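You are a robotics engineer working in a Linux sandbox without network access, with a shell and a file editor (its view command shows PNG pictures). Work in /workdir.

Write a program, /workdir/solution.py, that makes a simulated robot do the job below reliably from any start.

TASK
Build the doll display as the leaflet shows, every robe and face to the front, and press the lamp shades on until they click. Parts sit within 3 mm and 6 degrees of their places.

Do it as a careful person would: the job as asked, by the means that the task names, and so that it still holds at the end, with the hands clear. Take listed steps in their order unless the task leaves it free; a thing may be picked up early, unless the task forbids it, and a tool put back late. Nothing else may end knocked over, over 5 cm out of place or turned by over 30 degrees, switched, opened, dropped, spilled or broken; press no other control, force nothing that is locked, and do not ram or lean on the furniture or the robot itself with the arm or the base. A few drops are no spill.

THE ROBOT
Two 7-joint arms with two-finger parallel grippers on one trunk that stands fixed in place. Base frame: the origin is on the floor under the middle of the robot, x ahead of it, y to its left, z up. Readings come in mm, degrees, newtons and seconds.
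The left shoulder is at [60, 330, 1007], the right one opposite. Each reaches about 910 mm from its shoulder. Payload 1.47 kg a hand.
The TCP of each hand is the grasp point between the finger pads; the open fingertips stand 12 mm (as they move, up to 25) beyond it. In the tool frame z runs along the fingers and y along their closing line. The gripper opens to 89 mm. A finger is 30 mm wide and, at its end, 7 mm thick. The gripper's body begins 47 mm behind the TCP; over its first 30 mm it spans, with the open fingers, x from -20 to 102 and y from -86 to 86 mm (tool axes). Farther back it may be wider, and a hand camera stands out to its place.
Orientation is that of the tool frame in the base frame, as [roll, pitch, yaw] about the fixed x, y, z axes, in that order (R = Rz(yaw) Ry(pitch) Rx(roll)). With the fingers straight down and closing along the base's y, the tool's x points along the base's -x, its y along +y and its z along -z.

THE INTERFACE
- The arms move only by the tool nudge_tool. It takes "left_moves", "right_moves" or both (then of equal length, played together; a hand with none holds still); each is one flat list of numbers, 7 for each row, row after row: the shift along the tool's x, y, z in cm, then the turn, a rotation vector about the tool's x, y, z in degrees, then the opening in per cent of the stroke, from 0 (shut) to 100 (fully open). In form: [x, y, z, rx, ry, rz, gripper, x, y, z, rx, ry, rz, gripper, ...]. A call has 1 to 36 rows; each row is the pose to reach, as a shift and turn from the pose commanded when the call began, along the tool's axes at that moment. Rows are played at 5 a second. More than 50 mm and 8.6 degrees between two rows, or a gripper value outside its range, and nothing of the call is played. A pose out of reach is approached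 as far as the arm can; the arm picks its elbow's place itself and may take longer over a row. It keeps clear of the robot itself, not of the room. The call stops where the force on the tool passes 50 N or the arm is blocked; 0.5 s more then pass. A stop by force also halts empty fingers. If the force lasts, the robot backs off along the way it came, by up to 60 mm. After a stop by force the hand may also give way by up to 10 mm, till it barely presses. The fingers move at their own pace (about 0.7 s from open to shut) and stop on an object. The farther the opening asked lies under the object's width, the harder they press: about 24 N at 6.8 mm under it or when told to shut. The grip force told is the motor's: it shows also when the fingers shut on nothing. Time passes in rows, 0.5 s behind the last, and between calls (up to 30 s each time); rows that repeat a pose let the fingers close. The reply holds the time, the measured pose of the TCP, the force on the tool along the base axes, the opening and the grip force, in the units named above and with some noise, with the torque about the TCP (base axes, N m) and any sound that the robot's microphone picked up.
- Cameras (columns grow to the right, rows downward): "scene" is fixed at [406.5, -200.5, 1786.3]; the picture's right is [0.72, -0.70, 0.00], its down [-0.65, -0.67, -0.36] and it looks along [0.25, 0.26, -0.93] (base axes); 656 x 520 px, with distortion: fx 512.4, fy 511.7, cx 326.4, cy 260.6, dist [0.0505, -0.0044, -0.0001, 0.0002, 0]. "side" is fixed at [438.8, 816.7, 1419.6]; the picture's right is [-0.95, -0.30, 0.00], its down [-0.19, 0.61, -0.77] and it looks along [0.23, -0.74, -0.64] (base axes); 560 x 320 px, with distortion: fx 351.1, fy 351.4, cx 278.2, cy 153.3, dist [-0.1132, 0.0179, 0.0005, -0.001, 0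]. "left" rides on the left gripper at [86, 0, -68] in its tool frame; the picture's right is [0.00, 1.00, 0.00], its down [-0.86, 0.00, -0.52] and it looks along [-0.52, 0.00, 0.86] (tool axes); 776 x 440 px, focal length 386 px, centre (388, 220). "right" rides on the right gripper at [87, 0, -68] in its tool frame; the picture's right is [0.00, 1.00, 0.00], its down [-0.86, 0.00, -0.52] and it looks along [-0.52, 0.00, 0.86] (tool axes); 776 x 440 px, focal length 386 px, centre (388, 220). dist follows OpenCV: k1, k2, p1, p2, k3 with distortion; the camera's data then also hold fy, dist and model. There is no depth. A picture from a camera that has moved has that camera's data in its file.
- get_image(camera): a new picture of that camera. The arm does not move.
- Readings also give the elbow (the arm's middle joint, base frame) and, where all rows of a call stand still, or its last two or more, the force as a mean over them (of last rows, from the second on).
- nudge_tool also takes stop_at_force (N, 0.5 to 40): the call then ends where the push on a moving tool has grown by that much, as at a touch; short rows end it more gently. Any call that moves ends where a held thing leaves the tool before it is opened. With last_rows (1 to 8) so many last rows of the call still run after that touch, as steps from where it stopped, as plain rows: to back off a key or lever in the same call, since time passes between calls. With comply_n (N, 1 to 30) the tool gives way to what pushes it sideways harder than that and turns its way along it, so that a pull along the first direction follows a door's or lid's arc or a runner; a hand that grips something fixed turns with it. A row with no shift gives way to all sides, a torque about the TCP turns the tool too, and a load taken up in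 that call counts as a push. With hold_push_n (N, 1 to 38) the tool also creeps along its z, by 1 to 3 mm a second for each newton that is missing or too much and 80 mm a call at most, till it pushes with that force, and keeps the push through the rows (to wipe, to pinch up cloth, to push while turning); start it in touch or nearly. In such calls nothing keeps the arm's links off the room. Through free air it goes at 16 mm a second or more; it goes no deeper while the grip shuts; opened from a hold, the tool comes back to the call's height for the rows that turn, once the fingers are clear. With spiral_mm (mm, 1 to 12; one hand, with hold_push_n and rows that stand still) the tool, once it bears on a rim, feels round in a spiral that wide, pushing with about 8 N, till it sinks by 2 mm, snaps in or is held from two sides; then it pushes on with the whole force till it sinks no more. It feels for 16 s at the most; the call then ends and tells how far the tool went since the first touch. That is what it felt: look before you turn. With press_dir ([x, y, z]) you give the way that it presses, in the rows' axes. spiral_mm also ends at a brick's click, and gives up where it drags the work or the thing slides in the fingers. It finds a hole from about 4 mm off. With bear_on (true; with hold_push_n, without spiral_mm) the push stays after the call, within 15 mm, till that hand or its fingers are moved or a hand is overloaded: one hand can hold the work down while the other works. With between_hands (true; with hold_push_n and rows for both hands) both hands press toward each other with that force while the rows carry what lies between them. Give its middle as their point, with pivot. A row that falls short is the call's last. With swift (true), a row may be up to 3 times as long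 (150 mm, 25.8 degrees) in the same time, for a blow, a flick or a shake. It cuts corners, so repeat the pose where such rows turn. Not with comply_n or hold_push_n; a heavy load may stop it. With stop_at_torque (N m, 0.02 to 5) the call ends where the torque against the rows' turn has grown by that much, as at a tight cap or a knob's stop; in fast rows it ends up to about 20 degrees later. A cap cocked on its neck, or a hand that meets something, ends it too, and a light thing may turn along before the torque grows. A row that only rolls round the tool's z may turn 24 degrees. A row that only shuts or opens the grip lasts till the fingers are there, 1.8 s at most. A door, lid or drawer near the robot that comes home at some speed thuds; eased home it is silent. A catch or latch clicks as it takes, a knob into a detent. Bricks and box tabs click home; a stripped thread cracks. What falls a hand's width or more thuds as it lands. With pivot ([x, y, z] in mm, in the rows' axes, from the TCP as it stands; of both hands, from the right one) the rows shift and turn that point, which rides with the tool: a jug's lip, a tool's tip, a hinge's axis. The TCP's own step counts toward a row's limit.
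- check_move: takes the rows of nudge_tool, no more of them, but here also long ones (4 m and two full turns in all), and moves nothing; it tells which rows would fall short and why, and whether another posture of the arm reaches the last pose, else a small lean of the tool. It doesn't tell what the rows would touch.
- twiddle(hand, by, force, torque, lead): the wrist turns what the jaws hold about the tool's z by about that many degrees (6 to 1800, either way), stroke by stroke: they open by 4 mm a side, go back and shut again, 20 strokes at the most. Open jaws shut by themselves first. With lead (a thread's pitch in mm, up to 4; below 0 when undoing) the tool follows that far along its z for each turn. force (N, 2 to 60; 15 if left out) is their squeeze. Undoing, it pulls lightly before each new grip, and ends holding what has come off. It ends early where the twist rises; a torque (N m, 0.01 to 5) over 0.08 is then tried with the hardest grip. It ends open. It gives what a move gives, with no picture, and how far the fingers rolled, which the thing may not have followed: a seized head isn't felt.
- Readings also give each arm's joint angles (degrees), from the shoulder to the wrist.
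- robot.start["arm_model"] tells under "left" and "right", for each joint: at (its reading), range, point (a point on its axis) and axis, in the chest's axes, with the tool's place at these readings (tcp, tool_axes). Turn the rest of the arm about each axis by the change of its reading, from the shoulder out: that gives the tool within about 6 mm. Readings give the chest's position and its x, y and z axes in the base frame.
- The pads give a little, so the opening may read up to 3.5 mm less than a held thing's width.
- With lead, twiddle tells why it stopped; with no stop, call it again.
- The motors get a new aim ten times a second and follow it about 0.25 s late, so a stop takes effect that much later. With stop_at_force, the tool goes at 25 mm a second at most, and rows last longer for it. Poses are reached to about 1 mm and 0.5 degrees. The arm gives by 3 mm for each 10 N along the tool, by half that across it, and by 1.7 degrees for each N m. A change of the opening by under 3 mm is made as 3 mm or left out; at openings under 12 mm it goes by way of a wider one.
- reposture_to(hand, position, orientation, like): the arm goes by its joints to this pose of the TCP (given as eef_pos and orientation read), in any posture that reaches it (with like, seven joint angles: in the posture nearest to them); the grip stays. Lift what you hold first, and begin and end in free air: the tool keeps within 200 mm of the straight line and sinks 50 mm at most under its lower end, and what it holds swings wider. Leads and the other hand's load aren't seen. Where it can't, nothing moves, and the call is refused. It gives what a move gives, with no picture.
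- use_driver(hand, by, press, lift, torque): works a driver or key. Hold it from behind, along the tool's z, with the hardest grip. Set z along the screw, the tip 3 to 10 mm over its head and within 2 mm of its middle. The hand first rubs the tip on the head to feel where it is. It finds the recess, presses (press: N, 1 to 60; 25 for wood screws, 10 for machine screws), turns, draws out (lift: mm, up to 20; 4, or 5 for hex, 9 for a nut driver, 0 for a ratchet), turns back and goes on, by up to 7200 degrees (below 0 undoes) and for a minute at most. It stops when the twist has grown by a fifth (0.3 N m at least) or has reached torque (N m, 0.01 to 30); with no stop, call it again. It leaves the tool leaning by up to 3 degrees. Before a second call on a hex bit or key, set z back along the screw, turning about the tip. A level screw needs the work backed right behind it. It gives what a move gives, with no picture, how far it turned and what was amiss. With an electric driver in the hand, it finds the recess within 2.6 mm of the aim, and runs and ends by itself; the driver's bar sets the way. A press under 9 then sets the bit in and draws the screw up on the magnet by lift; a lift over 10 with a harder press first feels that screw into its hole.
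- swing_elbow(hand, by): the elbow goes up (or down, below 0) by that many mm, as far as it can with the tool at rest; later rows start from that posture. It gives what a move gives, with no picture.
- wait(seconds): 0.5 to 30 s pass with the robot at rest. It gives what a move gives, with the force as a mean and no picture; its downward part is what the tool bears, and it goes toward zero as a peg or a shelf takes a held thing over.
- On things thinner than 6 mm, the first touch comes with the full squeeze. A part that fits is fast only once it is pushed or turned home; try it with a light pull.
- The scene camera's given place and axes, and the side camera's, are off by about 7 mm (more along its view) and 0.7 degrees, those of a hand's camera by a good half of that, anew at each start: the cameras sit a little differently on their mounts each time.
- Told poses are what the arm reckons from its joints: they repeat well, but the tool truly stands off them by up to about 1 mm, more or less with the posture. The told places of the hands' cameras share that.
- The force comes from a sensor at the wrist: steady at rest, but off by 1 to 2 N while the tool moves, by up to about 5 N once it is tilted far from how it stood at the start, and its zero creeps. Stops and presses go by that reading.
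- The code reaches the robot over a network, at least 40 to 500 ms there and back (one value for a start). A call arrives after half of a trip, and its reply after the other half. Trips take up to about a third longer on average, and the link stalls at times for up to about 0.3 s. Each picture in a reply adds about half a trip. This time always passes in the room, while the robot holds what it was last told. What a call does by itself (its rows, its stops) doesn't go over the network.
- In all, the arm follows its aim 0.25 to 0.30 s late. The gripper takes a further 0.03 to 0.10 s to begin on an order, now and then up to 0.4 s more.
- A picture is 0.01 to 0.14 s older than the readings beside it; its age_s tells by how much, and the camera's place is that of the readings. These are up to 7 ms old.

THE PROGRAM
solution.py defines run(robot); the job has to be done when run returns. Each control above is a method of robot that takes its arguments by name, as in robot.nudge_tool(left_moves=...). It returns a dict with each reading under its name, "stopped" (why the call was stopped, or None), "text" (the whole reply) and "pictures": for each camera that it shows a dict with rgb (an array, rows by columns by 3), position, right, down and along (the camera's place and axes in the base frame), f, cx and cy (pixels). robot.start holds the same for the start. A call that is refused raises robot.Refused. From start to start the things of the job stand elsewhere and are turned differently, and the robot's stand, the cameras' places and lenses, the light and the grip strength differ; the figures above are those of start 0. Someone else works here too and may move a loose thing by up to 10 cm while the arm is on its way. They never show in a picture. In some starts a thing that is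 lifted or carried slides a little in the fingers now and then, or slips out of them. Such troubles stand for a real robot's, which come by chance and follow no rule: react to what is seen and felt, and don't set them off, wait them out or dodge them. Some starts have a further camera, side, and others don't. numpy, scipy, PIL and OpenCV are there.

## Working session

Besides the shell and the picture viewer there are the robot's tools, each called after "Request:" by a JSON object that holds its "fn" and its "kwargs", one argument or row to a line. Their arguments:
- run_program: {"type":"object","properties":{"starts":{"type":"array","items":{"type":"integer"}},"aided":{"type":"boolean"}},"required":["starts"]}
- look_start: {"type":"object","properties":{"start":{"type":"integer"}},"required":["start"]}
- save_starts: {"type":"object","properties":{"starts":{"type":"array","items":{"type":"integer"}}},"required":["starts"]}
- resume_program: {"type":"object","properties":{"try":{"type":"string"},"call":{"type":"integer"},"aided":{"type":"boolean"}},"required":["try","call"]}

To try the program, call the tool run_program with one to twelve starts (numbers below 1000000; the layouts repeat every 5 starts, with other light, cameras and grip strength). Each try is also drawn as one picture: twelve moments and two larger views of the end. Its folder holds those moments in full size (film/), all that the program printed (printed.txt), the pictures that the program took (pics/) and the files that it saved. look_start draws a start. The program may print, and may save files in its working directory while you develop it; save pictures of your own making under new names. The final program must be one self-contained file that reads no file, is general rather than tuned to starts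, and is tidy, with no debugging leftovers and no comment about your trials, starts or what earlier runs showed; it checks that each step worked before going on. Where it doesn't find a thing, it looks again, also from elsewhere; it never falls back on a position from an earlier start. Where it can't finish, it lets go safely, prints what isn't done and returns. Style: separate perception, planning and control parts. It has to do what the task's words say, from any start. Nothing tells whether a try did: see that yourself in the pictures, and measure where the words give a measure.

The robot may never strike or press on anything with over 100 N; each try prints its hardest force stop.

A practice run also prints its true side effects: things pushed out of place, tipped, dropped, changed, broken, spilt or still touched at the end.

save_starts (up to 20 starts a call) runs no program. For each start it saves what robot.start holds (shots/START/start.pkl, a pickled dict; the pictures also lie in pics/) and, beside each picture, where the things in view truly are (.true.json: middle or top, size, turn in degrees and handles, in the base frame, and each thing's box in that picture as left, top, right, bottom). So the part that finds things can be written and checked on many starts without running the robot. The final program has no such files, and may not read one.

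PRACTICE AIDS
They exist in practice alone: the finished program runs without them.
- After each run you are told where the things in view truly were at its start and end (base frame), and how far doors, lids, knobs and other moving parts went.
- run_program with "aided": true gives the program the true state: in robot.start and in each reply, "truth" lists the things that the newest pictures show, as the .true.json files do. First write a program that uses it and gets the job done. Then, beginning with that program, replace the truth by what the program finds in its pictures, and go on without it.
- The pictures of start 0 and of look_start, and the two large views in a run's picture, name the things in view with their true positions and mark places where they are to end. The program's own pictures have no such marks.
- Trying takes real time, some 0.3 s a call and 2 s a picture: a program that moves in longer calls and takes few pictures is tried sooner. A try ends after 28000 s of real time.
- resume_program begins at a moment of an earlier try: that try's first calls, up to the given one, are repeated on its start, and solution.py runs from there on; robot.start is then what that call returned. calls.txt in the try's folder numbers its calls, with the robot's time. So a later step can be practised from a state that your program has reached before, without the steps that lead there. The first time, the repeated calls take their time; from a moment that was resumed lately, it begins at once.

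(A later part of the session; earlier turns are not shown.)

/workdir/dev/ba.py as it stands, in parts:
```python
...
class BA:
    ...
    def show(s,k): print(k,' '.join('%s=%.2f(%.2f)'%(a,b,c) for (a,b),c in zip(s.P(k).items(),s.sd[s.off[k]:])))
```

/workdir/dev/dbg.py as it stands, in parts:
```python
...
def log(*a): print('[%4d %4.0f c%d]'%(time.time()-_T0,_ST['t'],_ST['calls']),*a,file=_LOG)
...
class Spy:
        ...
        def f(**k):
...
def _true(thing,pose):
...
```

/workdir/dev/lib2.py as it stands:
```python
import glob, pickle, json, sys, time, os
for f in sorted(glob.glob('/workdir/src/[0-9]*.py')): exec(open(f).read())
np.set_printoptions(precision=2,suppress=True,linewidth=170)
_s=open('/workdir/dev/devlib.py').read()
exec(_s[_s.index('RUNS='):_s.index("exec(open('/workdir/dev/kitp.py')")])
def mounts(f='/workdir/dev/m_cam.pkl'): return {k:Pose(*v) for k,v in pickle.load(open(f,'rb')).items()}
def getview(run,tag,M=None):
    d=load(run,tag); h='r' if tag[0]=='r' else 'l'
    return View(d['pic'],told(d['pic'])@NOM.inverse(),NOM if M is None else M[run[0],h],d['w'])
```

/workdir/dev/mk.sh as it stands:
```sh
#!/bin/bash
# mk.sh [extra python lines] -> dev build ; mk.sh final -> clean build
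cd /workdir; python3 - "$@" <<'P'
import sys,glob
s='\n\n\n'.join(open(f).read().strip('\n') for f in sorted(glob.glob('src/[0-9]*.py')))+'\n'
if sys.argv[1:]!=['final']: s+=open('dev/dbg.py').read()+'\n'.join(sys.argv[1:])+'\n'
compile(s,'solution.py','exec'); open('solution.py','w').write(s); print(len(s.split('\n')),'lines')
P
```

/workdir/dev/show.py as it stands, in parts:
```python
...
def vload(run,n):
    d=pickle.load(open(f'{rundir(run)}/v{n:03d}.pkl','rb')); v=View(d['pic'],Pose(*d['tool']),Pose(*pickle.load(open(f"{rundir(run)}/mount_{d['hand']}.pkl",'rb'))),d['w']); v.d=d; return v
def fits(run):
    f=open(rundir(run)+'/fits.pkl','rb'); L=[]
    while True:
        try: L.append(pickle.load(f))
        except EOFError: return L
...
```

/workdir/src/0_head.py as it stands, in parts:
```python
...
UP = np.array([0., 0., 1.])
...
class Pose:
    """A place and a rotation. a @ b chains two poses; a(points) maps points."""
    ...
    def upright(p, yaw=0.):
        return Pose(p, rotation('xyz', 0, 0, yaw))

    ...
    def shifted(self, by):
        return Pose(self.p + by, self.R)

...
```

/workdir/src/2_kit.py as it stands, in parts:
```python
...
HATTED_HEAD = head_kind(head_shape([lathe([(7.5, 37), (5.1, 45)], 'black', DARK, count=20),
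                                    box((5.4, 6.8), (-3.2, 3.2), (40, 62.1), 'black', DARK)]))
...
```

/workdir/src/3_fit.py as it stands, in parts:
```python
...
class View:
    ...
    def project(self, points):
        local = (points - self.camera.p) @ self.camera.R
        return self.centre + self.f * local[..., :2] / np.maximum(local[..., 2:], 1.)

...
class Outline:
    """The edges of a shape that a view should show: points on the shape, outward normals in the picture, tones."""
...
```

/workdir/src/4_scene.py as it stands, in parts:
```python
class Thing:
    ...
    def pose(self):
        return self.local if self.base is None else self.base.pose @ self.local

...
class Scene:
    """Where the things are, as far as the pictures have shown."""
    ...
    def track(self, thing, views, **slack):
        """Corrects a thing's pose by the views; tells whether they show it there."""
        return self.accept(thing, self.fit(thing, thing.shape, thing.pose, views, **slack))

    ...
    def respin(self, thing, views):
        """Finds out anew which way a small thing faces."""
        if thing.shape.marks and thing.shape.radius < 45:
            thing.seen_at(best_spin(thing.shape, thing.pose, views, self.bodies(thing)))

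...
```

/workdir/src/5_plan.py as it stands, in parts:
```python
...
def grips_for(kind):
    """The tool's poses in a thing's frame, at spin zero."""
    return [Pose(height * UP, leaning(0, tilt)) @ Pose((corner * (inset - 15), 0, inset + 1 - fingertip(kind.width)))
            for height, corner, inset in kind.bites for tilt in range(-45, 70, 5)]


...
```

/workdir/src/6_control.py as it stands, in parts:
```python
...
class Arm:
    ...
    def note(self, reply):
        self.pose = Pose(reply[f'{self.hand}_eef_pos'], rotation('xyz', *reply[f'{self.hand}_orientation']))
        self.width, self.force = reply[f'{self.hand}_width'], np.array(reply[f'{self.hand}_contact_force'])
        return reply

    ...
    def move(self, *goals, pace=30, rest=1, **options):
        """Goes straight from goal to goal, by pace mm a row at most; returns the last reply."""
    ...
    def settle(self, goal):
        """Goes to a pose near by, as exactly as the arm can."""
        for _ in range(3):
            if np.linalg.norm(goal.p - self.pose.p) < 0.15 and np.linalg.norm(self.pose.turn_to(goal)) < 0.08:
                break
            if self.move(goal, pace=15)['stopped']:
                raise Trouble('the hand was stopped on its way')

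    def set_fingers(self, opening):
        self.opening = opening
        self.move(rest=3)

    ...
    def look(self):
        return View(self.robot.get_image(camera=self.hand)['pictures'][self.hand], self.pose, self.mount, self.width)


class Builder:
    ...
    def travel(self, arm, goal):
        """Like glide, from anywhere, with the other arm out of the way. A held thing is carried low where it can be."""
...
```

```bash
cd /workdir && cat > dev/lg.sh <<'E'
#!/bin/bash
# lg.sh run from-pattern [n] [exclude-regex]
sed -n "/$2/,\$p" runs/$1*/log.txt | grep -Ev "${4:-XXXX}" | head -${3:-60} | sed -E 's/^\[ *[0-9]+ +[0-9]+ (c[0-9]+)\] */\1 /; s/  +/ /g; s/\[ /[/g; s/ \]/]/g; s/stopped in row/row/; s/ \((left|right) hand\)//' | cut -c1-${W:-200}
E
chmod +x dev/lg.sh; dev/lg.sh 012 'look 1 ' 150 'plan '
```

```text
c4 look 1 l [550.5 400.3 1037.5] (0,31) w88.8 cam-read [0.4 1.2 0.3]
c8 look 2 l [652.6 361.8 1018.5] (10,45) w88.8 cam-read [0.3 1.3 0.]
c11 look 3 l [482.6 304.7 994.3] (-10,52) w88.8 cam-read [0.5 1.3 0.1]
c14 look 4 l [522.6 160.4 1037.] (-15,31) w88.8 cam-read [0.2 0.9 0.1]
c17 look 5 l [696.5 92. 993.5] (-65,35) w88.8 cam-read [-0.1 0.4 0.3]
c21 look 6 l [592. 87.2 977.5] (5,55) w88.8 cam-read [0.3 1.2 0.4]
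c21 find dais True [729.3 48. 740.] [0. 0. 2.4]
c21 mount [90.5 -3.1 -74.] [-31.1 -0. 89.9]
c28 look 7 r [550.7 -400.2 1037.3] (0,31) w88.8 cam-read [0.8 1. -0.4]
c32 look 8 r [652.1 -360.1 1019.4] (-10,45) w88.8 cam-read [0.7 0.9 -0.3]
c35 look 9 r [482.3 -303.7 994.5] (10,52) w88.8 cam-read [0.8 1.1 -0.]
c38 look 10 r [522.6 -159.6 1037.4] (15,31) w88.8 cam-read [0.8 1. -0.4]
c41 look 11 r [695.2 -91.2 994.1] (65,35) w88.8 cam-read [0.4 1.4 -0.2]
c45 look 12 r [592.4 -87.3 977.9] (-5,55) w88.8 cam-read [1. 1.1 -0.3]
c45 find dais True [728.9 48.8 740.] [0. 0. 2.5]
c45 mount [87.9 -1.3 -61.8] [-30.8 0.1 89.5]
c45 find dais True [729. 48.3 740.] [0. 0. 2.5]
c45 find rack True [706. 299. 740.] [0. 0. 4.3]
c45 find head block True [718.7 -213.6 740.] [0. 0. 3.3]
c45 find stem block True [558.8 254.3 740.] [0. 0. 160.9]
c45 find step True [563.1 40.7 740.] [0. 0. -7.]
c45 find blue body True [822.5 -155.1 740.] [0. 0. 18.8]
c45 find purple body True [613.5 -245.3 740.] [0. 0. -30.7]
c45 find hatted head True [693.5 -242.9 749.] [0.2 0.8 -1.6]
c45 find crowned head True [690.3 -187.7 749.] [-0.4 1.1 12.5]
c45 find right stem True [567.9 280.8 750.] [-0. -0. 161.2]
c45 find left stem True [549.3 228.1 750.] [-0.2 -0.2 161.2]
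c45 find left shade True [761.8 -363. 740.] [0. 0. 45.9]
c45 find right shade True [819.8 -376.5 740.] [0. 0. 50.]
c45 find right leaf True [709. 260.7 746.] [-0. -3. 94.4]
c45 find left leaf True [702.4 349.8 746.] [-0. 3.1 94.3]
c45 find middle leaf True [705.5 304.4 746.] [0.1 3.3 94.4]
c45 find pink body True [813.9 -265. 740.] [0. 0. 12.8]
c45 find yellow body True [558.3 -162.7 740.] [0. 0. -26.8]
c45 find green body True [624.1 -327.3 740.] [0. 0. -8.]
c45 find left bare head True [740.7 -156.6 749.] [-0.5 1.1 15.5]
c45 find middle bare head True [743.6 -212.4 749.] [-0.4 1.4 -3.6]
c45 find right bare head True [746.8 -267.7 749.] [0.4 1.1 -10.]
c45 find green tree True [722.3 449.8 740.] [0. 0. -32.5]
c45 find pink tree True [595.6 386.3 740.] [0. 0. -17.1]
c45 ===== step
c52 look 13 l [564.1 45.1 825.5] (-97,45) w67.0 cam-read [-0.3 0.4 0.4]
c52 fit step [13] OK 0.93/178 d [0.1 0.6 0.5] [0. -0. -0.1] at [563.1 41.3 740.5] [0. -0. -7.1] TRUE d[-0.1 -0.3] foot 740 yaw -7 tilt 0
c56 nudge l 11 {'stop_at_force': 3} [563.2 44.8 771.7] F [0.4 -0.5 -0.1] w67.0 
c57 fingers 0 w55.9 [563.3 44.9 771.8] F [0.7 -0.4 -0.2]
c58 nudge l 5 {'stop_at_force': 15} [563.3 45.1 791.6] F [0.4 -0.2 -2.1] w55.9 
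c59 look 14 l [563.3 45.1 791.6] (-97,45) w55.9 cam-read [-0.4 0.5 0.1]
c59 fit step held [14] OK 0.92/154 d [-0.3 -0.6 -0.] [0.1 -0. 0.1] at [562.8 41. 759.8] [0.1 -0. -7.] TRUE d[0.2 0.1] foot 760 yaw -7 tilt 0
c62 look 15 l [752.8 94.9 817.1] (-87,45) w55.9 cam-read [-0.3 0.3 0.5]
c62 fit step held [15] OK 0.92/156 d [0.1 0.6 0.6] [-0.1 -0.2 0.] at [753.3 91.3 785.9] [-0.1 -0.4 2.9] TRUE d[-0.1 -0.3] foot 785 yaw 3 tilt 0
c62 fit dais [15] OK 0.96/199 d [-0.1 -0.1 0.9] [-0. 0. -0.] at [728.8 48.2 740.9] [-0. 0. 2.4] TRUE d[0.2 -0.2] foot 740 yaw 2 tilt 0
c65 look 16 l [753.7 52.6 812.9] (-88,45) w55.9 cam-read [-0.5 0.4 0.1]
c65 fit step held [16] OK 0.93/158 d [0.2 0.1 0.1] [0.1 -0.3 0.] at [754. 49. 781.8] [0. -0.2 2.4] TRUE d[0.1 -1.] foot 780 yaw 2 tilt 0
c65 fit dais [15, 16] OK 0.97/465 d [0.1 0.3 1.2] [-0. -0. 0.] at [728.9 48.5 741.2] [-0. -0. 2.5] TRUE d[0.1 -0.5] foot 740 yaw 2 tilt 0
c65 insert step goal [754.7 53.2 789.1]
c70 nudge l 20 {'stop_at_force': 7} [755. 53. 791.9] F [-0.2 0.3 -0.6] w55.9 row 16: FORCE; the commanded pose now lies on the row's line, as far along as the tool got
c70 inserted, tool-goal [0.3 -0.2 2.8] F [-0.2 0.3 -0.6]
c71 fingers 67 w67.7 [755.1 53.1 791.8] F [0.5 0. -0.3]
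c73 look 17 l [754.5 52.6 846.1] (-88,45) w67.7 cam-read [-0.2 0.7 0.3]
c73 fit step [17] OK 0.96/184 d [-0.3 0.1 0.3] [0.1 0.6 -0.1] at [755.1 49.6 761.1] [0.2 0.2 2.4] TRUE d[-0.2 -0.5] foot 760 yaw 2 tilt 0
c73 PLACED step seated True turn 0.0
c73 ===== blue body
c80 look 18 r [817.4 -155.5 822.4] (10,45) w60.7 cam-read [1. 1.1 -0.3]
c80 fit blue body [18] OK 0.76/169 d [0. 0.1 -0.7] [-0. 0. -1.] at [822.5 -155. 739.3] [-0. 0. 17.9] TRUE d[-0.5 -0.] foot 740 yaw 18 tilt 0
c84 nudge r 11 {'stop_at_force': 3} [818.3 -155.6 768.7] F [0.2 0. 0.1] w60.7 
c85 fingers 0 w50.7 [818.2 -155.5 768.9] F [0.3 -0.2 0.3]
c86 nudge r 5 {'stop_at_force': 15} [817.6 -155.6 787.2] F [0. -0.2 -0.4] w50.7 
c87 look 19 r [817.6 -155.6 787.2] (9,46) w50.7 cam-read [1. 1.2 -0.3]
c87 fit blue body held [19] OK 0.74/186 d [0.7 0.2 -0.2] [-0.2 -0. 0.3] at [822.6 -154.9 758.1] [-0.2 -0. 18.2] TRUE d[0.5 -0.2] foot 759 yaw 18 tilt 0
c90 look 20 r [708. 97.3 849.8] (-7,45) w50.7 cam-read [0.6 0.9 -0.3]
c90 fit blue body held [20] OK 0.77/193 d [-0.1 -0.1 -0.1] [-0.1 0.1 -0.1] at [712.7 96.6 820.5] [-0.2 0.5 2.7] TRUE d[0.1 0.3] foot 821 yaw 3 tilt 0
c90 fit step [20] OK 0.86/200 d [0.3 -1.6 2.9] [-0. -0. -0.] at [755.4 48. 760.9] [-0. -0. 2.4] TRUE d[-0.4 1.] foot 760 yaw 2 tilt 0
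c93 look 21 r [748.6 89.9 849.4] (-7,45) w50.7 cam-read [0.7 1.2 -0.2]
c93 fit blue body held [21] OK 0.76/191 d [0. 0. 0.] [-0. -0. 0.1] at [753.5 89.4 820.2] [0.1 0.1 2.4] TRUE d[-0.5 0.7] foot 820 yaw 3 tilt 0
c93 fit step [20, 21] OK 0.74/280 d [0.3 0.6 1.9] [-0.1 -0. 0.] at [755.7 48.5 759.9] [-0.1 -0. 2.4] TRUE d[-0.7 0.4] foot 760 yaw 2 tilt 0
c93 insert blue body goal [749. 91.1 826.3]
c98 nudge r 19 {'stop_at_force': 7} [748.9 90.6 828.9] F [0.1 -0.5 1.] w50.7 row 17: FORCE; the commanded pose now lies on the row's line, as far along as the tool got
c98 inserted, tool-goal [-0.1 -0.5 2.6] F [0.1 -0.5 1.]
c99 fingers 61 w60.3 [749. 90.6 828.9] F [0.3 -0.2 0.2]
c101 look 22 r [748.7 90.1 882.2] (-7,45) w60.3 cam-read [0.5 1.3 -0.4]
c101 fit blue body [22] OK 0.80/181 d [-0.5 -0. 0.] [0.1 0.5 -0.4] at [753.3 90. 799.7] [0.1 0.5 2.] TRUE d[-0.5 0.1] foot 800 yaw 3 tilt 0
c101 PLACED blue body seated True turn -0.4
c101 ===== purple body
c107 look 23 r [609.9 -244.8 822.8] (-13,45) w60.3 cam-read [0.6 0.7 -0.3]
c107 fit purple body [23] OK 0.79/174 d [0.6 0.2 -0.9] [-0. 0. 1.2] at [614.1 -245. 739.1] [-0. 0. -29.5] TRUE d[-0.1 0.] foot 740 yaw -29 tilt 0
c111 nudge r 11 {'stop_at_force': 3} [610.1 -243.7 768.9] F [0.1 -0.2 0.] w60.3 
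c112 fingers 0 w49.6 [610. -243.7 768.9] F [0.2 -0.3 0.1]
c113 nudge r 5 {'stop_at_force': 15} [609.9 -244.2 787.1] F [0.2 -0.2 -0.3] w49.6 
c114 look 24 r [609.9 -244.2 787.1] (-12,45) w49.6 cam-read [0.8 1.3 -0.2]
c114 fit purple body held [24] OK 0.76/166 d [0. 0.3 0.1] [-0.2 0.2 -0.3] at [614.1 -245.2 758.3] [-0.2 0.2 -29.9] TRUE d[-0.2 0.2] foot 758 yaw -29 tilt 0
c117 look 25 r [714.9 -9.2 845.8] (21,45) w49.2 cam-read [0.9 1.2 -0.3]
c117 fit purple body held [25] OK 0.78/166 d [-0.1 -0.1 0.3] [-0.1 0.2 -0.] at [719. -7.8 817.3] [-0.1 0.2 2.5] TRUE d[-0.1 -0.2] foot 817 yaw 3 tilt 0
c117 fit step [25] OK 0.91/185 d [0.6 0.8 1.5] [-0. -0. 0.2] at [755.7 48.8 759.5] [-0. -0. 2.6] TRUE d[-0.7 0.2] foot 760 yaw 2 tilt 0
c120 look 26 r [753.6 5.3 849.2] (21,45) w49.2 cam-read [0.6 1.1 -0.3]
c120 fit purple body held [26] OK 0.75/160 d [0. 0.1 0.] [0.1 -0. 0.1] at [757.7 6.9 820.7] [0.1 0.1 2.7] TRUE d[-0.8 0.2] foot 820 yaw 3 tilt 0
c120 fit step [25, 26] OK 0.86/274 d [0. -0. 1.5] [0. -0. -0.1] at [755.7 48.8 759.5] [0. -0. 2.6] TRUE d[-0.7 0.2] foot 760 yaw 2 tilt 0
c120 insert purple body goal [753.4 5.3 825.6]
c125 nudge r 19 {'stop_at_force': 7} [753.1 5.2 828.8] F [0.2 0. 0.8] w49.2 row 17: FORCE; the commanded pose now lies on the row's line, as far along as the tool got
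c125 inserted, tool-goal [-0.3 -0.1 3.2] F [0.2 0. 0.8]
c126 fingers 61 w61.4 [753.2 5.2 828.8] F [0.2 -0.1 0.2]
c128 look 27 r [753.5 5.2 882.6] (21,46) w61.4 cam-read [0.9 1.1 -0.5]
c128 fit purple body [27] OK 0.80/182 d [-0.3 -0.2 -0.1] [-0.1 0.8 -0.2] at [757.1 6.4 800.2] [-0.3 0.6 2.4] TRUE d[-0.3 0.5] foot 800 yaw 3 tilt 0
c128 PLACED purple body seated True turn -0.1
c128 ===== hatted head
c134 look 28 r [687.6 -245.4 847.2] (25,44) w35.5 cam-read [0.6 1.1 0.1]
c134 fit hatted head [28] OK 0.95/76 d [-0. 0.5 0.1] [0. 1.4 -2.6] at [693.2 -242.2 749.1] [0.2 2.2 -4.2] TRUE d[-0.4 -0.6] foot 748 yaw -4 tilt 0
c138 nudge r 10 {'stop_at_force': 3} [689.2 -245.9 794.9] F [0.4 -0.1 0.1] w35.5 
c139 fingers 0 w23.7 [689.3 -246.1 795.4] F [0.7 -0.7 1.2]
c140 nudge r 6 {'stop_at_force': 15} [690.4 -246.5 818.] F [0.1 -0.1 -0.2] w23.7 
c141 look 29 r [690.4 -246.5 818.] (23,43) w23.7 cam-read [0.6 1.2 -0.2]
c141 fit hatted head held [29] OK 0.95/82 d [-0.1 -2.4 0.8] [-3.1 1.2 0.1] at [694.2 -244.9 772.4] [-2.9 3.5 -4.1] TRUE d[-0.2 -0.5] foot 770 yaw -2 tilt 3
c144 look 30 r [712.9 67.8 894.7] (30,47) w23.3 cam-read [0.8 1.1 -0.2]
c144 fit hatted head held [30] OK 0.90/76 d [-0.2 0.4 1.8] [0.9 0. 0.2] at [718.9 72.7 851.4] [1.1 0.1 2.4] TRUE d[-0. -0.1] foot 849 yaw 6 tilt 5
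c144 fit blue body [30] OK 0.76/126 d [0.7 0.6 0.7] [-0. -0. -1.3] at [754. 90.9 797.8] [-0. -0. 0.8] TRUE d[-1. 0.1] foot 800 yaw 3 tilt 0
c145 check: right hand would fall short: row 2, 3 (row 2: the arm is stretched; short by 14.0 mm and 0.0 degrees; another posture of the arm reaches the last pose)
c146 check: right hand would fall short: row 8, 9, 10, 11 (row 8: the arm is stretched; short by 11.0 mm and 0.0 degrees; another posture of the arm reaches the last pose)
c147 check: right hand would fall short: row 10, 11 (row 10: the arm is stretched; short by 12.0 mm and 0.0 degrees; another posture of the arm reaches the last pose)
c148 check: right hand would fall short: row 2 (row 2: the arm is stretched; short by 117.0 mm and 0.0 degrees; another posture of the arm reaches the last pose)
c149 check: right hand would fall short: row 8, 9 (row 8: the arm is stretched; short by 11.0 mm and 0.0 degrees; another posture of the arm reaches the last pose)
c150 check: right hand would fall short: row 6, 7, 8, 9, 10 (row 6: the arm is stretched; short by 18.0 mm and 0.0 degrees; another posture of the arm reaches the last pose)
c151 check: right hand would fall short: row 2, 3 (row 2: the arm is stretched; short by 14.0 mm and 0.0 degrees; another posture of the arm reaches the last pose)
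c152 check: right hand would fall short: row 8, 9, 10, 11 (row 8: the arm is stretched; short by 11.0 mm and 0.0 degrees; another posture of the arm reaches the last pose)
c153 check: right hand would fall short: row 10, 11 (row 10: the arm is stretched; short by 12.0 mm and 0.0 degrees; another posture of the arm reaches the last pose)
c153 PRINT hatted head: the hand found no way
c154 check: right hand would fall short: row 2 (row 2: the arm is stretched; short by 117.0 mm and 0.0 degrees; another posture of the arm reaches the last pose)
c155 check: right hand would fall short: row 8, 9 (row 8: the arm is stretched; short by 11.0 mm and 0.0 degrees; another posture of the arm reaches the last pose)
c156 check: right hand would fall short: row 6, 7, 8, 9, 10 (row 6: the arm is stretched; short by 18.0 mm and 0.0 degrees; another posture of the arm reaches the last pose)
c162 look 31 l [551.5 397.3 1030.4] (0,31) w88.4 cam-read [0.3 1. 0.3]
c166 look 32 l [654.6 358.7 1013.1] (10,45) w88.4 cam-read [0.4 1.2 0.1]
c169 look 33 l [485.1 300.9 989.7] (-10,52) w88.4 cam-read [0.4 1.2 0.6]
c172 look 34 l [521.7 157.4 1030.] (-15,31) w88.4 cam-read [0.1 0.8 0.3]
c177 look 35 l [693. 89.9 986.5] (-65,35) w88.4 cam-read [0. 0.6 0.1]
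c181 look 36 l [596.2 84.2 970.5] (5,55) w88.4 cam-read [-0. 1.2 0.3]
c188 look 37 r [545.1 -397.9 1042.8] (0,31) w23.3 cam-read [0.9 1.1 -0.8]
c192 look 38 r [646.3 -358.2 1020.8] (-10,45) w23.3 cam-read [0.7 1. -0.3]
c196 look 39 r [475.2 -304.3 996.7] (10,52) w23.3 cam-read [0.8 1.1 -0.1]
c200 look 40 r [516.9 -160. 1041.9] (15,31) w23.3 cam-read [0.7 1. -0.5]
c201 check: right hand would fall short: row 9, 10, 11, 12 (row 9: joint 7 at its end (1 is at the shoulder); short by 12.0 mm and 3.0 degrees; another posture of the arm reaches the last pose)
c202 check: right hand would fall short: row 9, 10, 11, 12 (row 9: joint 7 at its end (1 is at the shoulder); short by 13.0 mm and 3.0 degrees; another posture of the arm reaches the last pose)
c203 check: right hand would fall short: row 9, 10, 11, 12 (row 9: joint 7 at its end (1 is at the shoulder); short by 9.0 mm and 2.0 degrees; another posture of the arm reaches the last pose)
c204 REFUSED reposture_to it found no way there; nothing moved
c205 REFUSED reposture_to it found no way there; nothing moved
c206 REFUSED reposture_to it found no way there; nothing moved
c207 check: right hand would fall short: row 9, 10, 11, 12 (row 9: joint 7 at its end (1 is at the shoulder); short by 12.0 mm and 3.0 degrees; another posture of the arm reaches the last pose)
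c208 check: right hand would fall short: row 9, 10, 11, 12 (row 9: joint 7 at its end (1 is at the shoulder); short by 13.0 mm and 3.0 degrees; another posture of the arm reaches the last pose)
c209 check: right hand would fall short: row 9, 10, 11, 12 (row 9: joint 7 at its end (1 is at the shoulder); short by 9.0 mm and 2.0 degrees; another posture of the arm reaches the last pose)
c209 PRINT py", line 1447, in build
 if not self.fit_part(thing):
 ~~~~~~~~~~~~~^^^^^^^
 File "solution.py", line 1535, in _fit_part
```

```bash
cd /workdir/dev && cat > /tmp/t3.py <<'E'
__name__='x'
exec(open('/workdir/dev/show.py').read())
F=fits('012'); ims=[]
for n in (28,29,30):
    v=vload('012',n); nm,ns,p,R,s=[f for f in F if f[1]==[n] and 'hatted' in f[0]][0]; P=Pose(p,R)
    c=v.project(P((0,0,35))).astype(int); x0,y0=c[0]-65,min(c[1]-65,310)
    crop=(255*(v.rgb[y0:y0+130,x0:x0+130]/255)**0.55).astype(np.uint8)
    im=cv2.resize(crop[...,::-1],None,fx=4,fy=4,interpolation=cv2.INTER_CUBIC); ims.append(im.copy())
    o=Outline(HATTED_HEAD.shape,P,v,(),1.5)
    for q in v.project(P(o.points)): cv2.circle(im,tuple(np.rint((q-(x0,y0)+.5)*4).astype(int).tolist()),1,(0,255,0),-1)
    ims.append(im)
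cv2.imwrite('/tmp/a.png',np.vstack([np.hstack(ims[::2]),np.hstack(ims[1::2])]))
E
OMP_NUM_THREADS=1 python3 /tmp/t3.py
```

```text
(no output)
```

View /tmp/a.png

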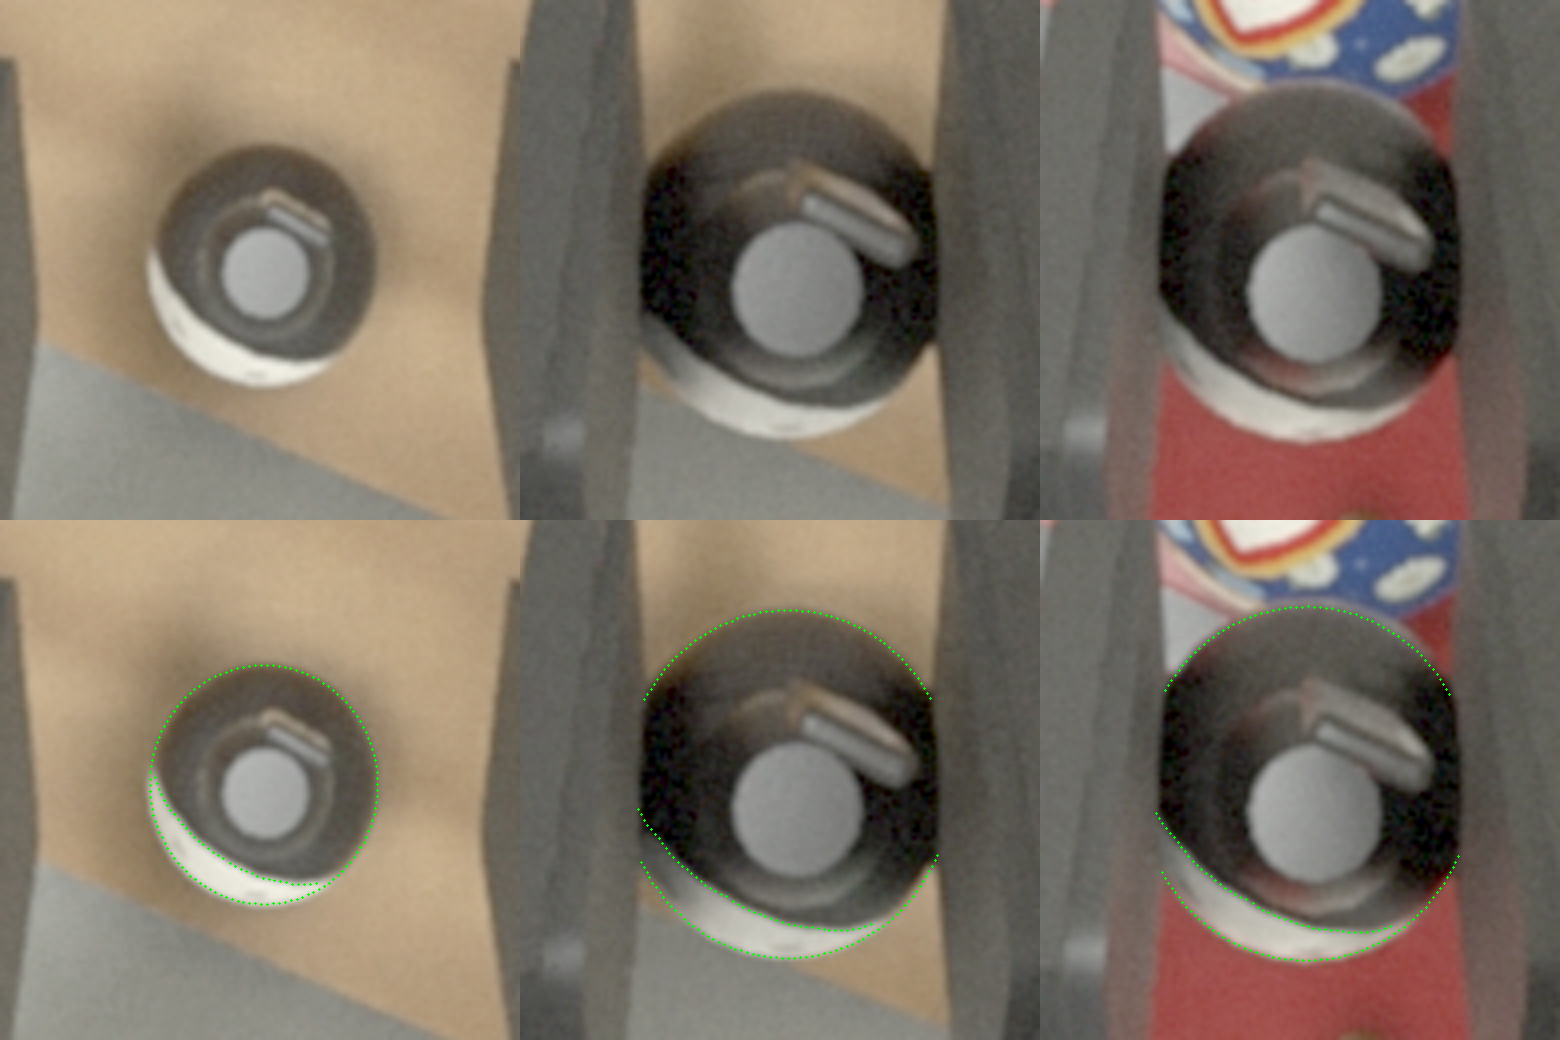

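```bash
cd /workdir && cat > /tmp/e1.py <<'E'
RESUME=('012',45)
def MAIN(b):
    arm=b.arms[1]; sc=b.scene
    def tr(t):
        v=arm.look(); s=_true(t,t.pose); return s[s.index('foot'):] if s else ''
    for name,spins in (('crowned head',range(-27,46,9)),('middle bare head',(-18,0,9,18,27))):
        t=sc.things[name]
        for k in spins:
            grip=Pose.upright((0,0,0),k)@grips_for(t.kind)[18]
            goal=Pose.upright(t.pose.p,t.pose.yaw)@grip; arm.opening=35
            b.travel(arm,goal.shifted(50*UP)); v=arm.look(); sc.respin(t,[v]); sc.track(t,[v]); a=_true(t,t.pose)
            goal=Pose.upright(t.pose.p,t.pose.yaw)@grip
            arm.settle(goal.shifted(25*UP)); arm.move(goal,pace=5,stop_at_force=3); arm.settle(goal)
            arm.set_fingers(0); w=[arm.width]; s=[tr(t)]
            for _ in range(2):
                arm.note(arm.robot.wait(seconds=3)); w.append(arm.width)
            s.append(tr(t)); log('EXP',name,k,w,a[a.index('yaw'):],s,arm.force)
            arm.set_fingers(35); arm.move(goal.shifted(50*UP))
E
dev/mk.sh "$(cat /tmp/e1.py)"
```

```text
1577 lines
```

Request:
{"fn": "resume_program", "kwargs": {
  "try": "012_start1",
  "call": 45,
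  "aided": true
}}

```text
start 1: the program ran to its end; ended at 372 s after 218 calls; force stops 0; side effects: none; picture: runs/013_start1/film.png
truly, at the start (base frame, mm): black dais middle [729.0, 48.0, 755.0], turned -88.0 degrees; red step middle [563.0, 41.0, 765.0], turned -97.0 degrees; gold screen leaf middle [702.0, 354.0, 823.0], turned 4.0 degrees; gold screen leaf middle [705.0, 309.0, 823.0], turned 4.0 degrees; gold screen leaf middle [709.0, 256.0, 823.0], turned 4.0 degrees; blue doll body middle [822.0, -155.0, 763.0], turned -72.0 degrees; tall-hatted doll head middle [694.0, -243.0, 779.0], turned -94.0 degrees; purple doll body middle [614.0, -245.0, 763.0], turned -119.0 degrees; crowned doll head middle [691.0, -187.0, 773.0], turned -76.0 degrees; pink doll body middle [814.0, -265.0, 760.0], turned -77.0 degrees; bare doll head middle [748.0, -268.0, 771.0], turned -103.0 degrees; yellow doll body middle [558.0, -162.0, 760.0], turned -117.0 degrees; bare doll head middle [741.0, -156.0, 771.0], turned -67.0 degrees; green doll body middle [624.0, -327.0, 760.0], turned -97.0 degrees; bare doll head middle [745.0, -212.0, 771.0], turned -85.0 degrees; black lamp stem middle [568.0, 281.0, 785.0], turned -109.0 degrees
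truly, at the end (base frame, mm): black dais middle [729.0, 48.0, 755.0], turned -88.0 degrees; red step middle [563.0, 41.0, 765.0], turned -97.0 degrees; gold screen leaf middle [702.0, 354.0, 823.0], turned 4.0 degrees; gold screen leaf middle [705.0, 309.0, 823.0], turned 4.0 degrees; gold screen leaf middle [709.0, 256.0, 823.0], turned 4.0 degrees; blue doll body middle [822.0, -155.0, 763.0], turned -72.0 degrees; tall-hatted doll head middle [694.0, -243.0, 779.0], turned -94.0 degrees; purple doll body middle [614.0, -245.0, 763.0], turned -119.0 degrees; crowned doll head middle [691.0, -188.0, 773.0], turned -76.0 degrees; pink doll body middle [814.0, -265.0, 760.0], turned -77.0 degrees; bare doll head middle [748.0, -268.0, 771.0], turned -103.0 degrees; yellow doll body middle [558.0, -162.0, 760.0], turned -117.0 degrees; bare doll head middle [741.0, -156.0, 771.0], turned -67.0 degrees; green doll body middle [624.0, -327.0, 760.0], turned -97.0 degrees; bare doll head middle [744.0, -212.0, 771.0], turned -85.0 degrees; black lamp stem middle [568.0, 281.0, 785.0], turned -109.0 degrees
```

```bash
cd /workdir && grep EXP runs/013*/log.txt | cut -c17-200 | sed 's/foot 748//g'; grep " fit " runs/013*/log.txt | sed -E 's/.*fit (.*) \[([0-9]+)\] (.*) d .* at /\2 \3 /' | cut -c1-120
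cd dev; cat > /tmp/t3.py <<'E'
__name__='x'
exec(open('/workdir/dev/show.py').read())
ims=[]
for n,name in ((10,'crowned head'),(12,'crowned head'),(21,'crowned head'),(31,'middle bare head'),(33,'middle bare head'),(42,'middle bare head')):
    v=vload('013',n); p,R,_=v.d['state'][name]; P=Pose(p,R)
    c=v.project(P((0,0,35))).astype(int); x0,y0=c[0]-65,min(c[1]-65,310)
    crop=(255*(v.rgb[y0:y0+130,x0:x0+130]/255)**0.55).astype(np.uint8)
    im=cv2.resize(crop[...,::-1],None,fx=4,fy=4,interpolation=cv2.INTER_CUBIC); ims.append(im)
    o=Outline(Scene().things[name].shape,P,v,(),4)
    for q in v.project(P(o.points)): cv2.circle(im,tuple(np.rint((q-(x0,y0)+.5)*4).astype(int).tolist()),1,(0,255,0),-1)
cv2.imwrite('/tmp/a.png',np.vstack([np.hstack(ims[:3]),np.hstack(ims[3:])]))
E
OMP_NUM_THREADS=1 python3 /tmp/t3.py
```

```text
EXP crowned head -27 [23.7, 23.7, 23.7] yaw 14 tilt 0 [' yaw 13 tilt 0', ' yaw 13 tilt 0'] [ 0.3  1.1 -0.1]
EXP crowned head -18 [23.7, 23.7, 23.7] yaw 12 tilt 0 [' yaw 15 tilt 3', ' yaw 15 tilt 3'] [0.1 0.1 0.8]
EXP crowned head -9 [23.3, 23.3, 23.3] yaw 15 tilt 0 [' yaw 15 tilt 0', ' yaw 15 tilt 0'] [ 0.1 -0.3  0.3]
 EXP crowned head 0 [24.1, 24.1, 24.1] yaw 14 tilt 0 [' yaw 16 tilt 2', ' yaw 16 tilt 2'] [ 0.2 -0.1  0.1]
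 EXP crowned head 9 [24.8, 24.8, 24.8] yaw 17 tilt 0 [' yaw 17 tilt 1', ' yaw 17 tilt 1'] [ 0.1 -0.1 -0.2]
 EXP crowned head 18 [23.7, 23.7, 23.7] yaw 17 tilt 0 [' yaw 15 tilt 1', ' yaw 14 tilt 1'] [0.4 0.8 0.2]
 EXP crowned head 27 [24.4, 24.4, 24.4] yaw 14 tilt 0 [' yaw 13 tilt 0', ' yaw 13 tilt 0'] [ 0.1  0.  -0.2]
 EXP crowned head 36 [23.3, 23.3, 23.3] yaw 14 tilt 0 [' yaw 12 tilt 3', ' yaw 12 tilt 3'] [ 0.3 -0.2 -0.2]
 EXP crowned head 45 [24.4, 24.1, 24.1] yaw 12 tilt 0 [' yaw 12 tilt 1', ' yaw 12 tilt 1'] [ 0.3 -0.1 -0.1]
 EXP middle bare head -18 [23.7, 23.7, 23.7] yaw 5 tilt 0 [' yaw 7 tilt 1', ' yaw 7 tilt 1'] [ 0.9 -0.8  3.3]
 EXP middle bare head 0 [25.2, 25.2, 25.2] yaw 7 tilt 0 [' yaw 7 tilt 0', ' yaw 7 tilt 0'] [ 0.2 -0.4 -0.2]
 EXP middle bare head 9 [24.8, 24.8, 24.8] yaw 7 tilt 0 [' yaw 7 tilt 0', ' yaw 7 tilt 0'] [ 0.3 -0.3  0.1]
 EXP middle bare head 18 [23.7, 23.7, 23.7] yaw 6 tilt 0 [' yaw 5 tilt 0', ' yaw 5 tilt 0'] [ 0.1 -0.2 -0.2]
 EXP middle bare head 27 [24.1, 24.1, 24.1] yaw 4 tilt 0 [' yaw 5 tilt 2', ' yaw 5 tilt 2'] [ 0.3 -0.3 -0.2]
1 OK 0.83/107 [ 690.6 -187.4  749.3] [ 0.   1.1 14.2] TRUE d[-0.1  0.3] foot 748 yaw 14 tilt 0
4 OK 0.83/105 [ 690.8 -188.4  749.4] [ 0.   1.2 12.6] TRUE d[-0.3  0.3] foot 748 yaw 12 tilt 0
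7 OK 0.81/102 [ 691.3 -188.2  749.4] [ -1.    0.5 -45.1] TRUE d[-0.8  0.1] foot 748 yaw 15 tilt 0
10 OK 0.84/103 [ 691.  -188.2  749.5] [ -0.5   0.7 -45.6] TRUE d[-0.3  0.3] foot 748 yaw 14 tilt 0
13 OK 0.84/105 [ 690.5 -188.1  749.7] [ 0.4  0.9 17. ] TRUE d[0.1 0.2] foot 748 yaw 17 tilt 0
16 OK 0.83/106 [ 690.8 -187.8  749.5] [-0.2  1.  16.9] TRUE d[-0.2 -0.4] foot 748 yaw 17 tilt 0
19 OK 0.80/103 [ 690.2 -188.2  749.4] [ -0.7   0.3 -45.9] TRUE d[0.5 0. ] foot 748 yaw 14 tilt 0
22 OK 0.81/101 [ 690.1 -188.1  749.5] [ -0.9   0.5 -46.4] TRUE d[-0.6  1. ] foot 748 yaw 14 tilt 0
25 OK 0.81/101 [ 690.1 -188.5  749.5] [ -1.    0.6 -48.2] TRUE d[-0.6  0.4] foot 748 yaw 12 tilt 0
28 OK 0.97/78 [ 743.  -212.9  748.9] [-0.1  2.5  6.1] TRUE d[-0.1  0.7] foot 748 yaw 5 tilt 0
31 OK 0.96/77 [ 742.4 -213.   749. ] [0.1 3.  7.2] TRUE d[0.4 0.9] foot 748 yaw 7 tilt 0
34 OK 0.94/75 [ 742.3 -212.8  749.1] [0.1 3.2 7. ] TRUE d[0.4 0.6] foot 748 yaw 7 tilt 0
37 OK 0.93/75 [ 742.3 -212.8  749.2] [0.  3.2 5.5] TRUE d[0.4 0.7] foot 748 yaw 6 tilt 0
40 OK 0.93/75 [ 742.4 -212.   749.2] [0.1 3.3 4.6] TRUE d[ 0.3 -0.1] foot 748 yaw 4 tilt 0
```

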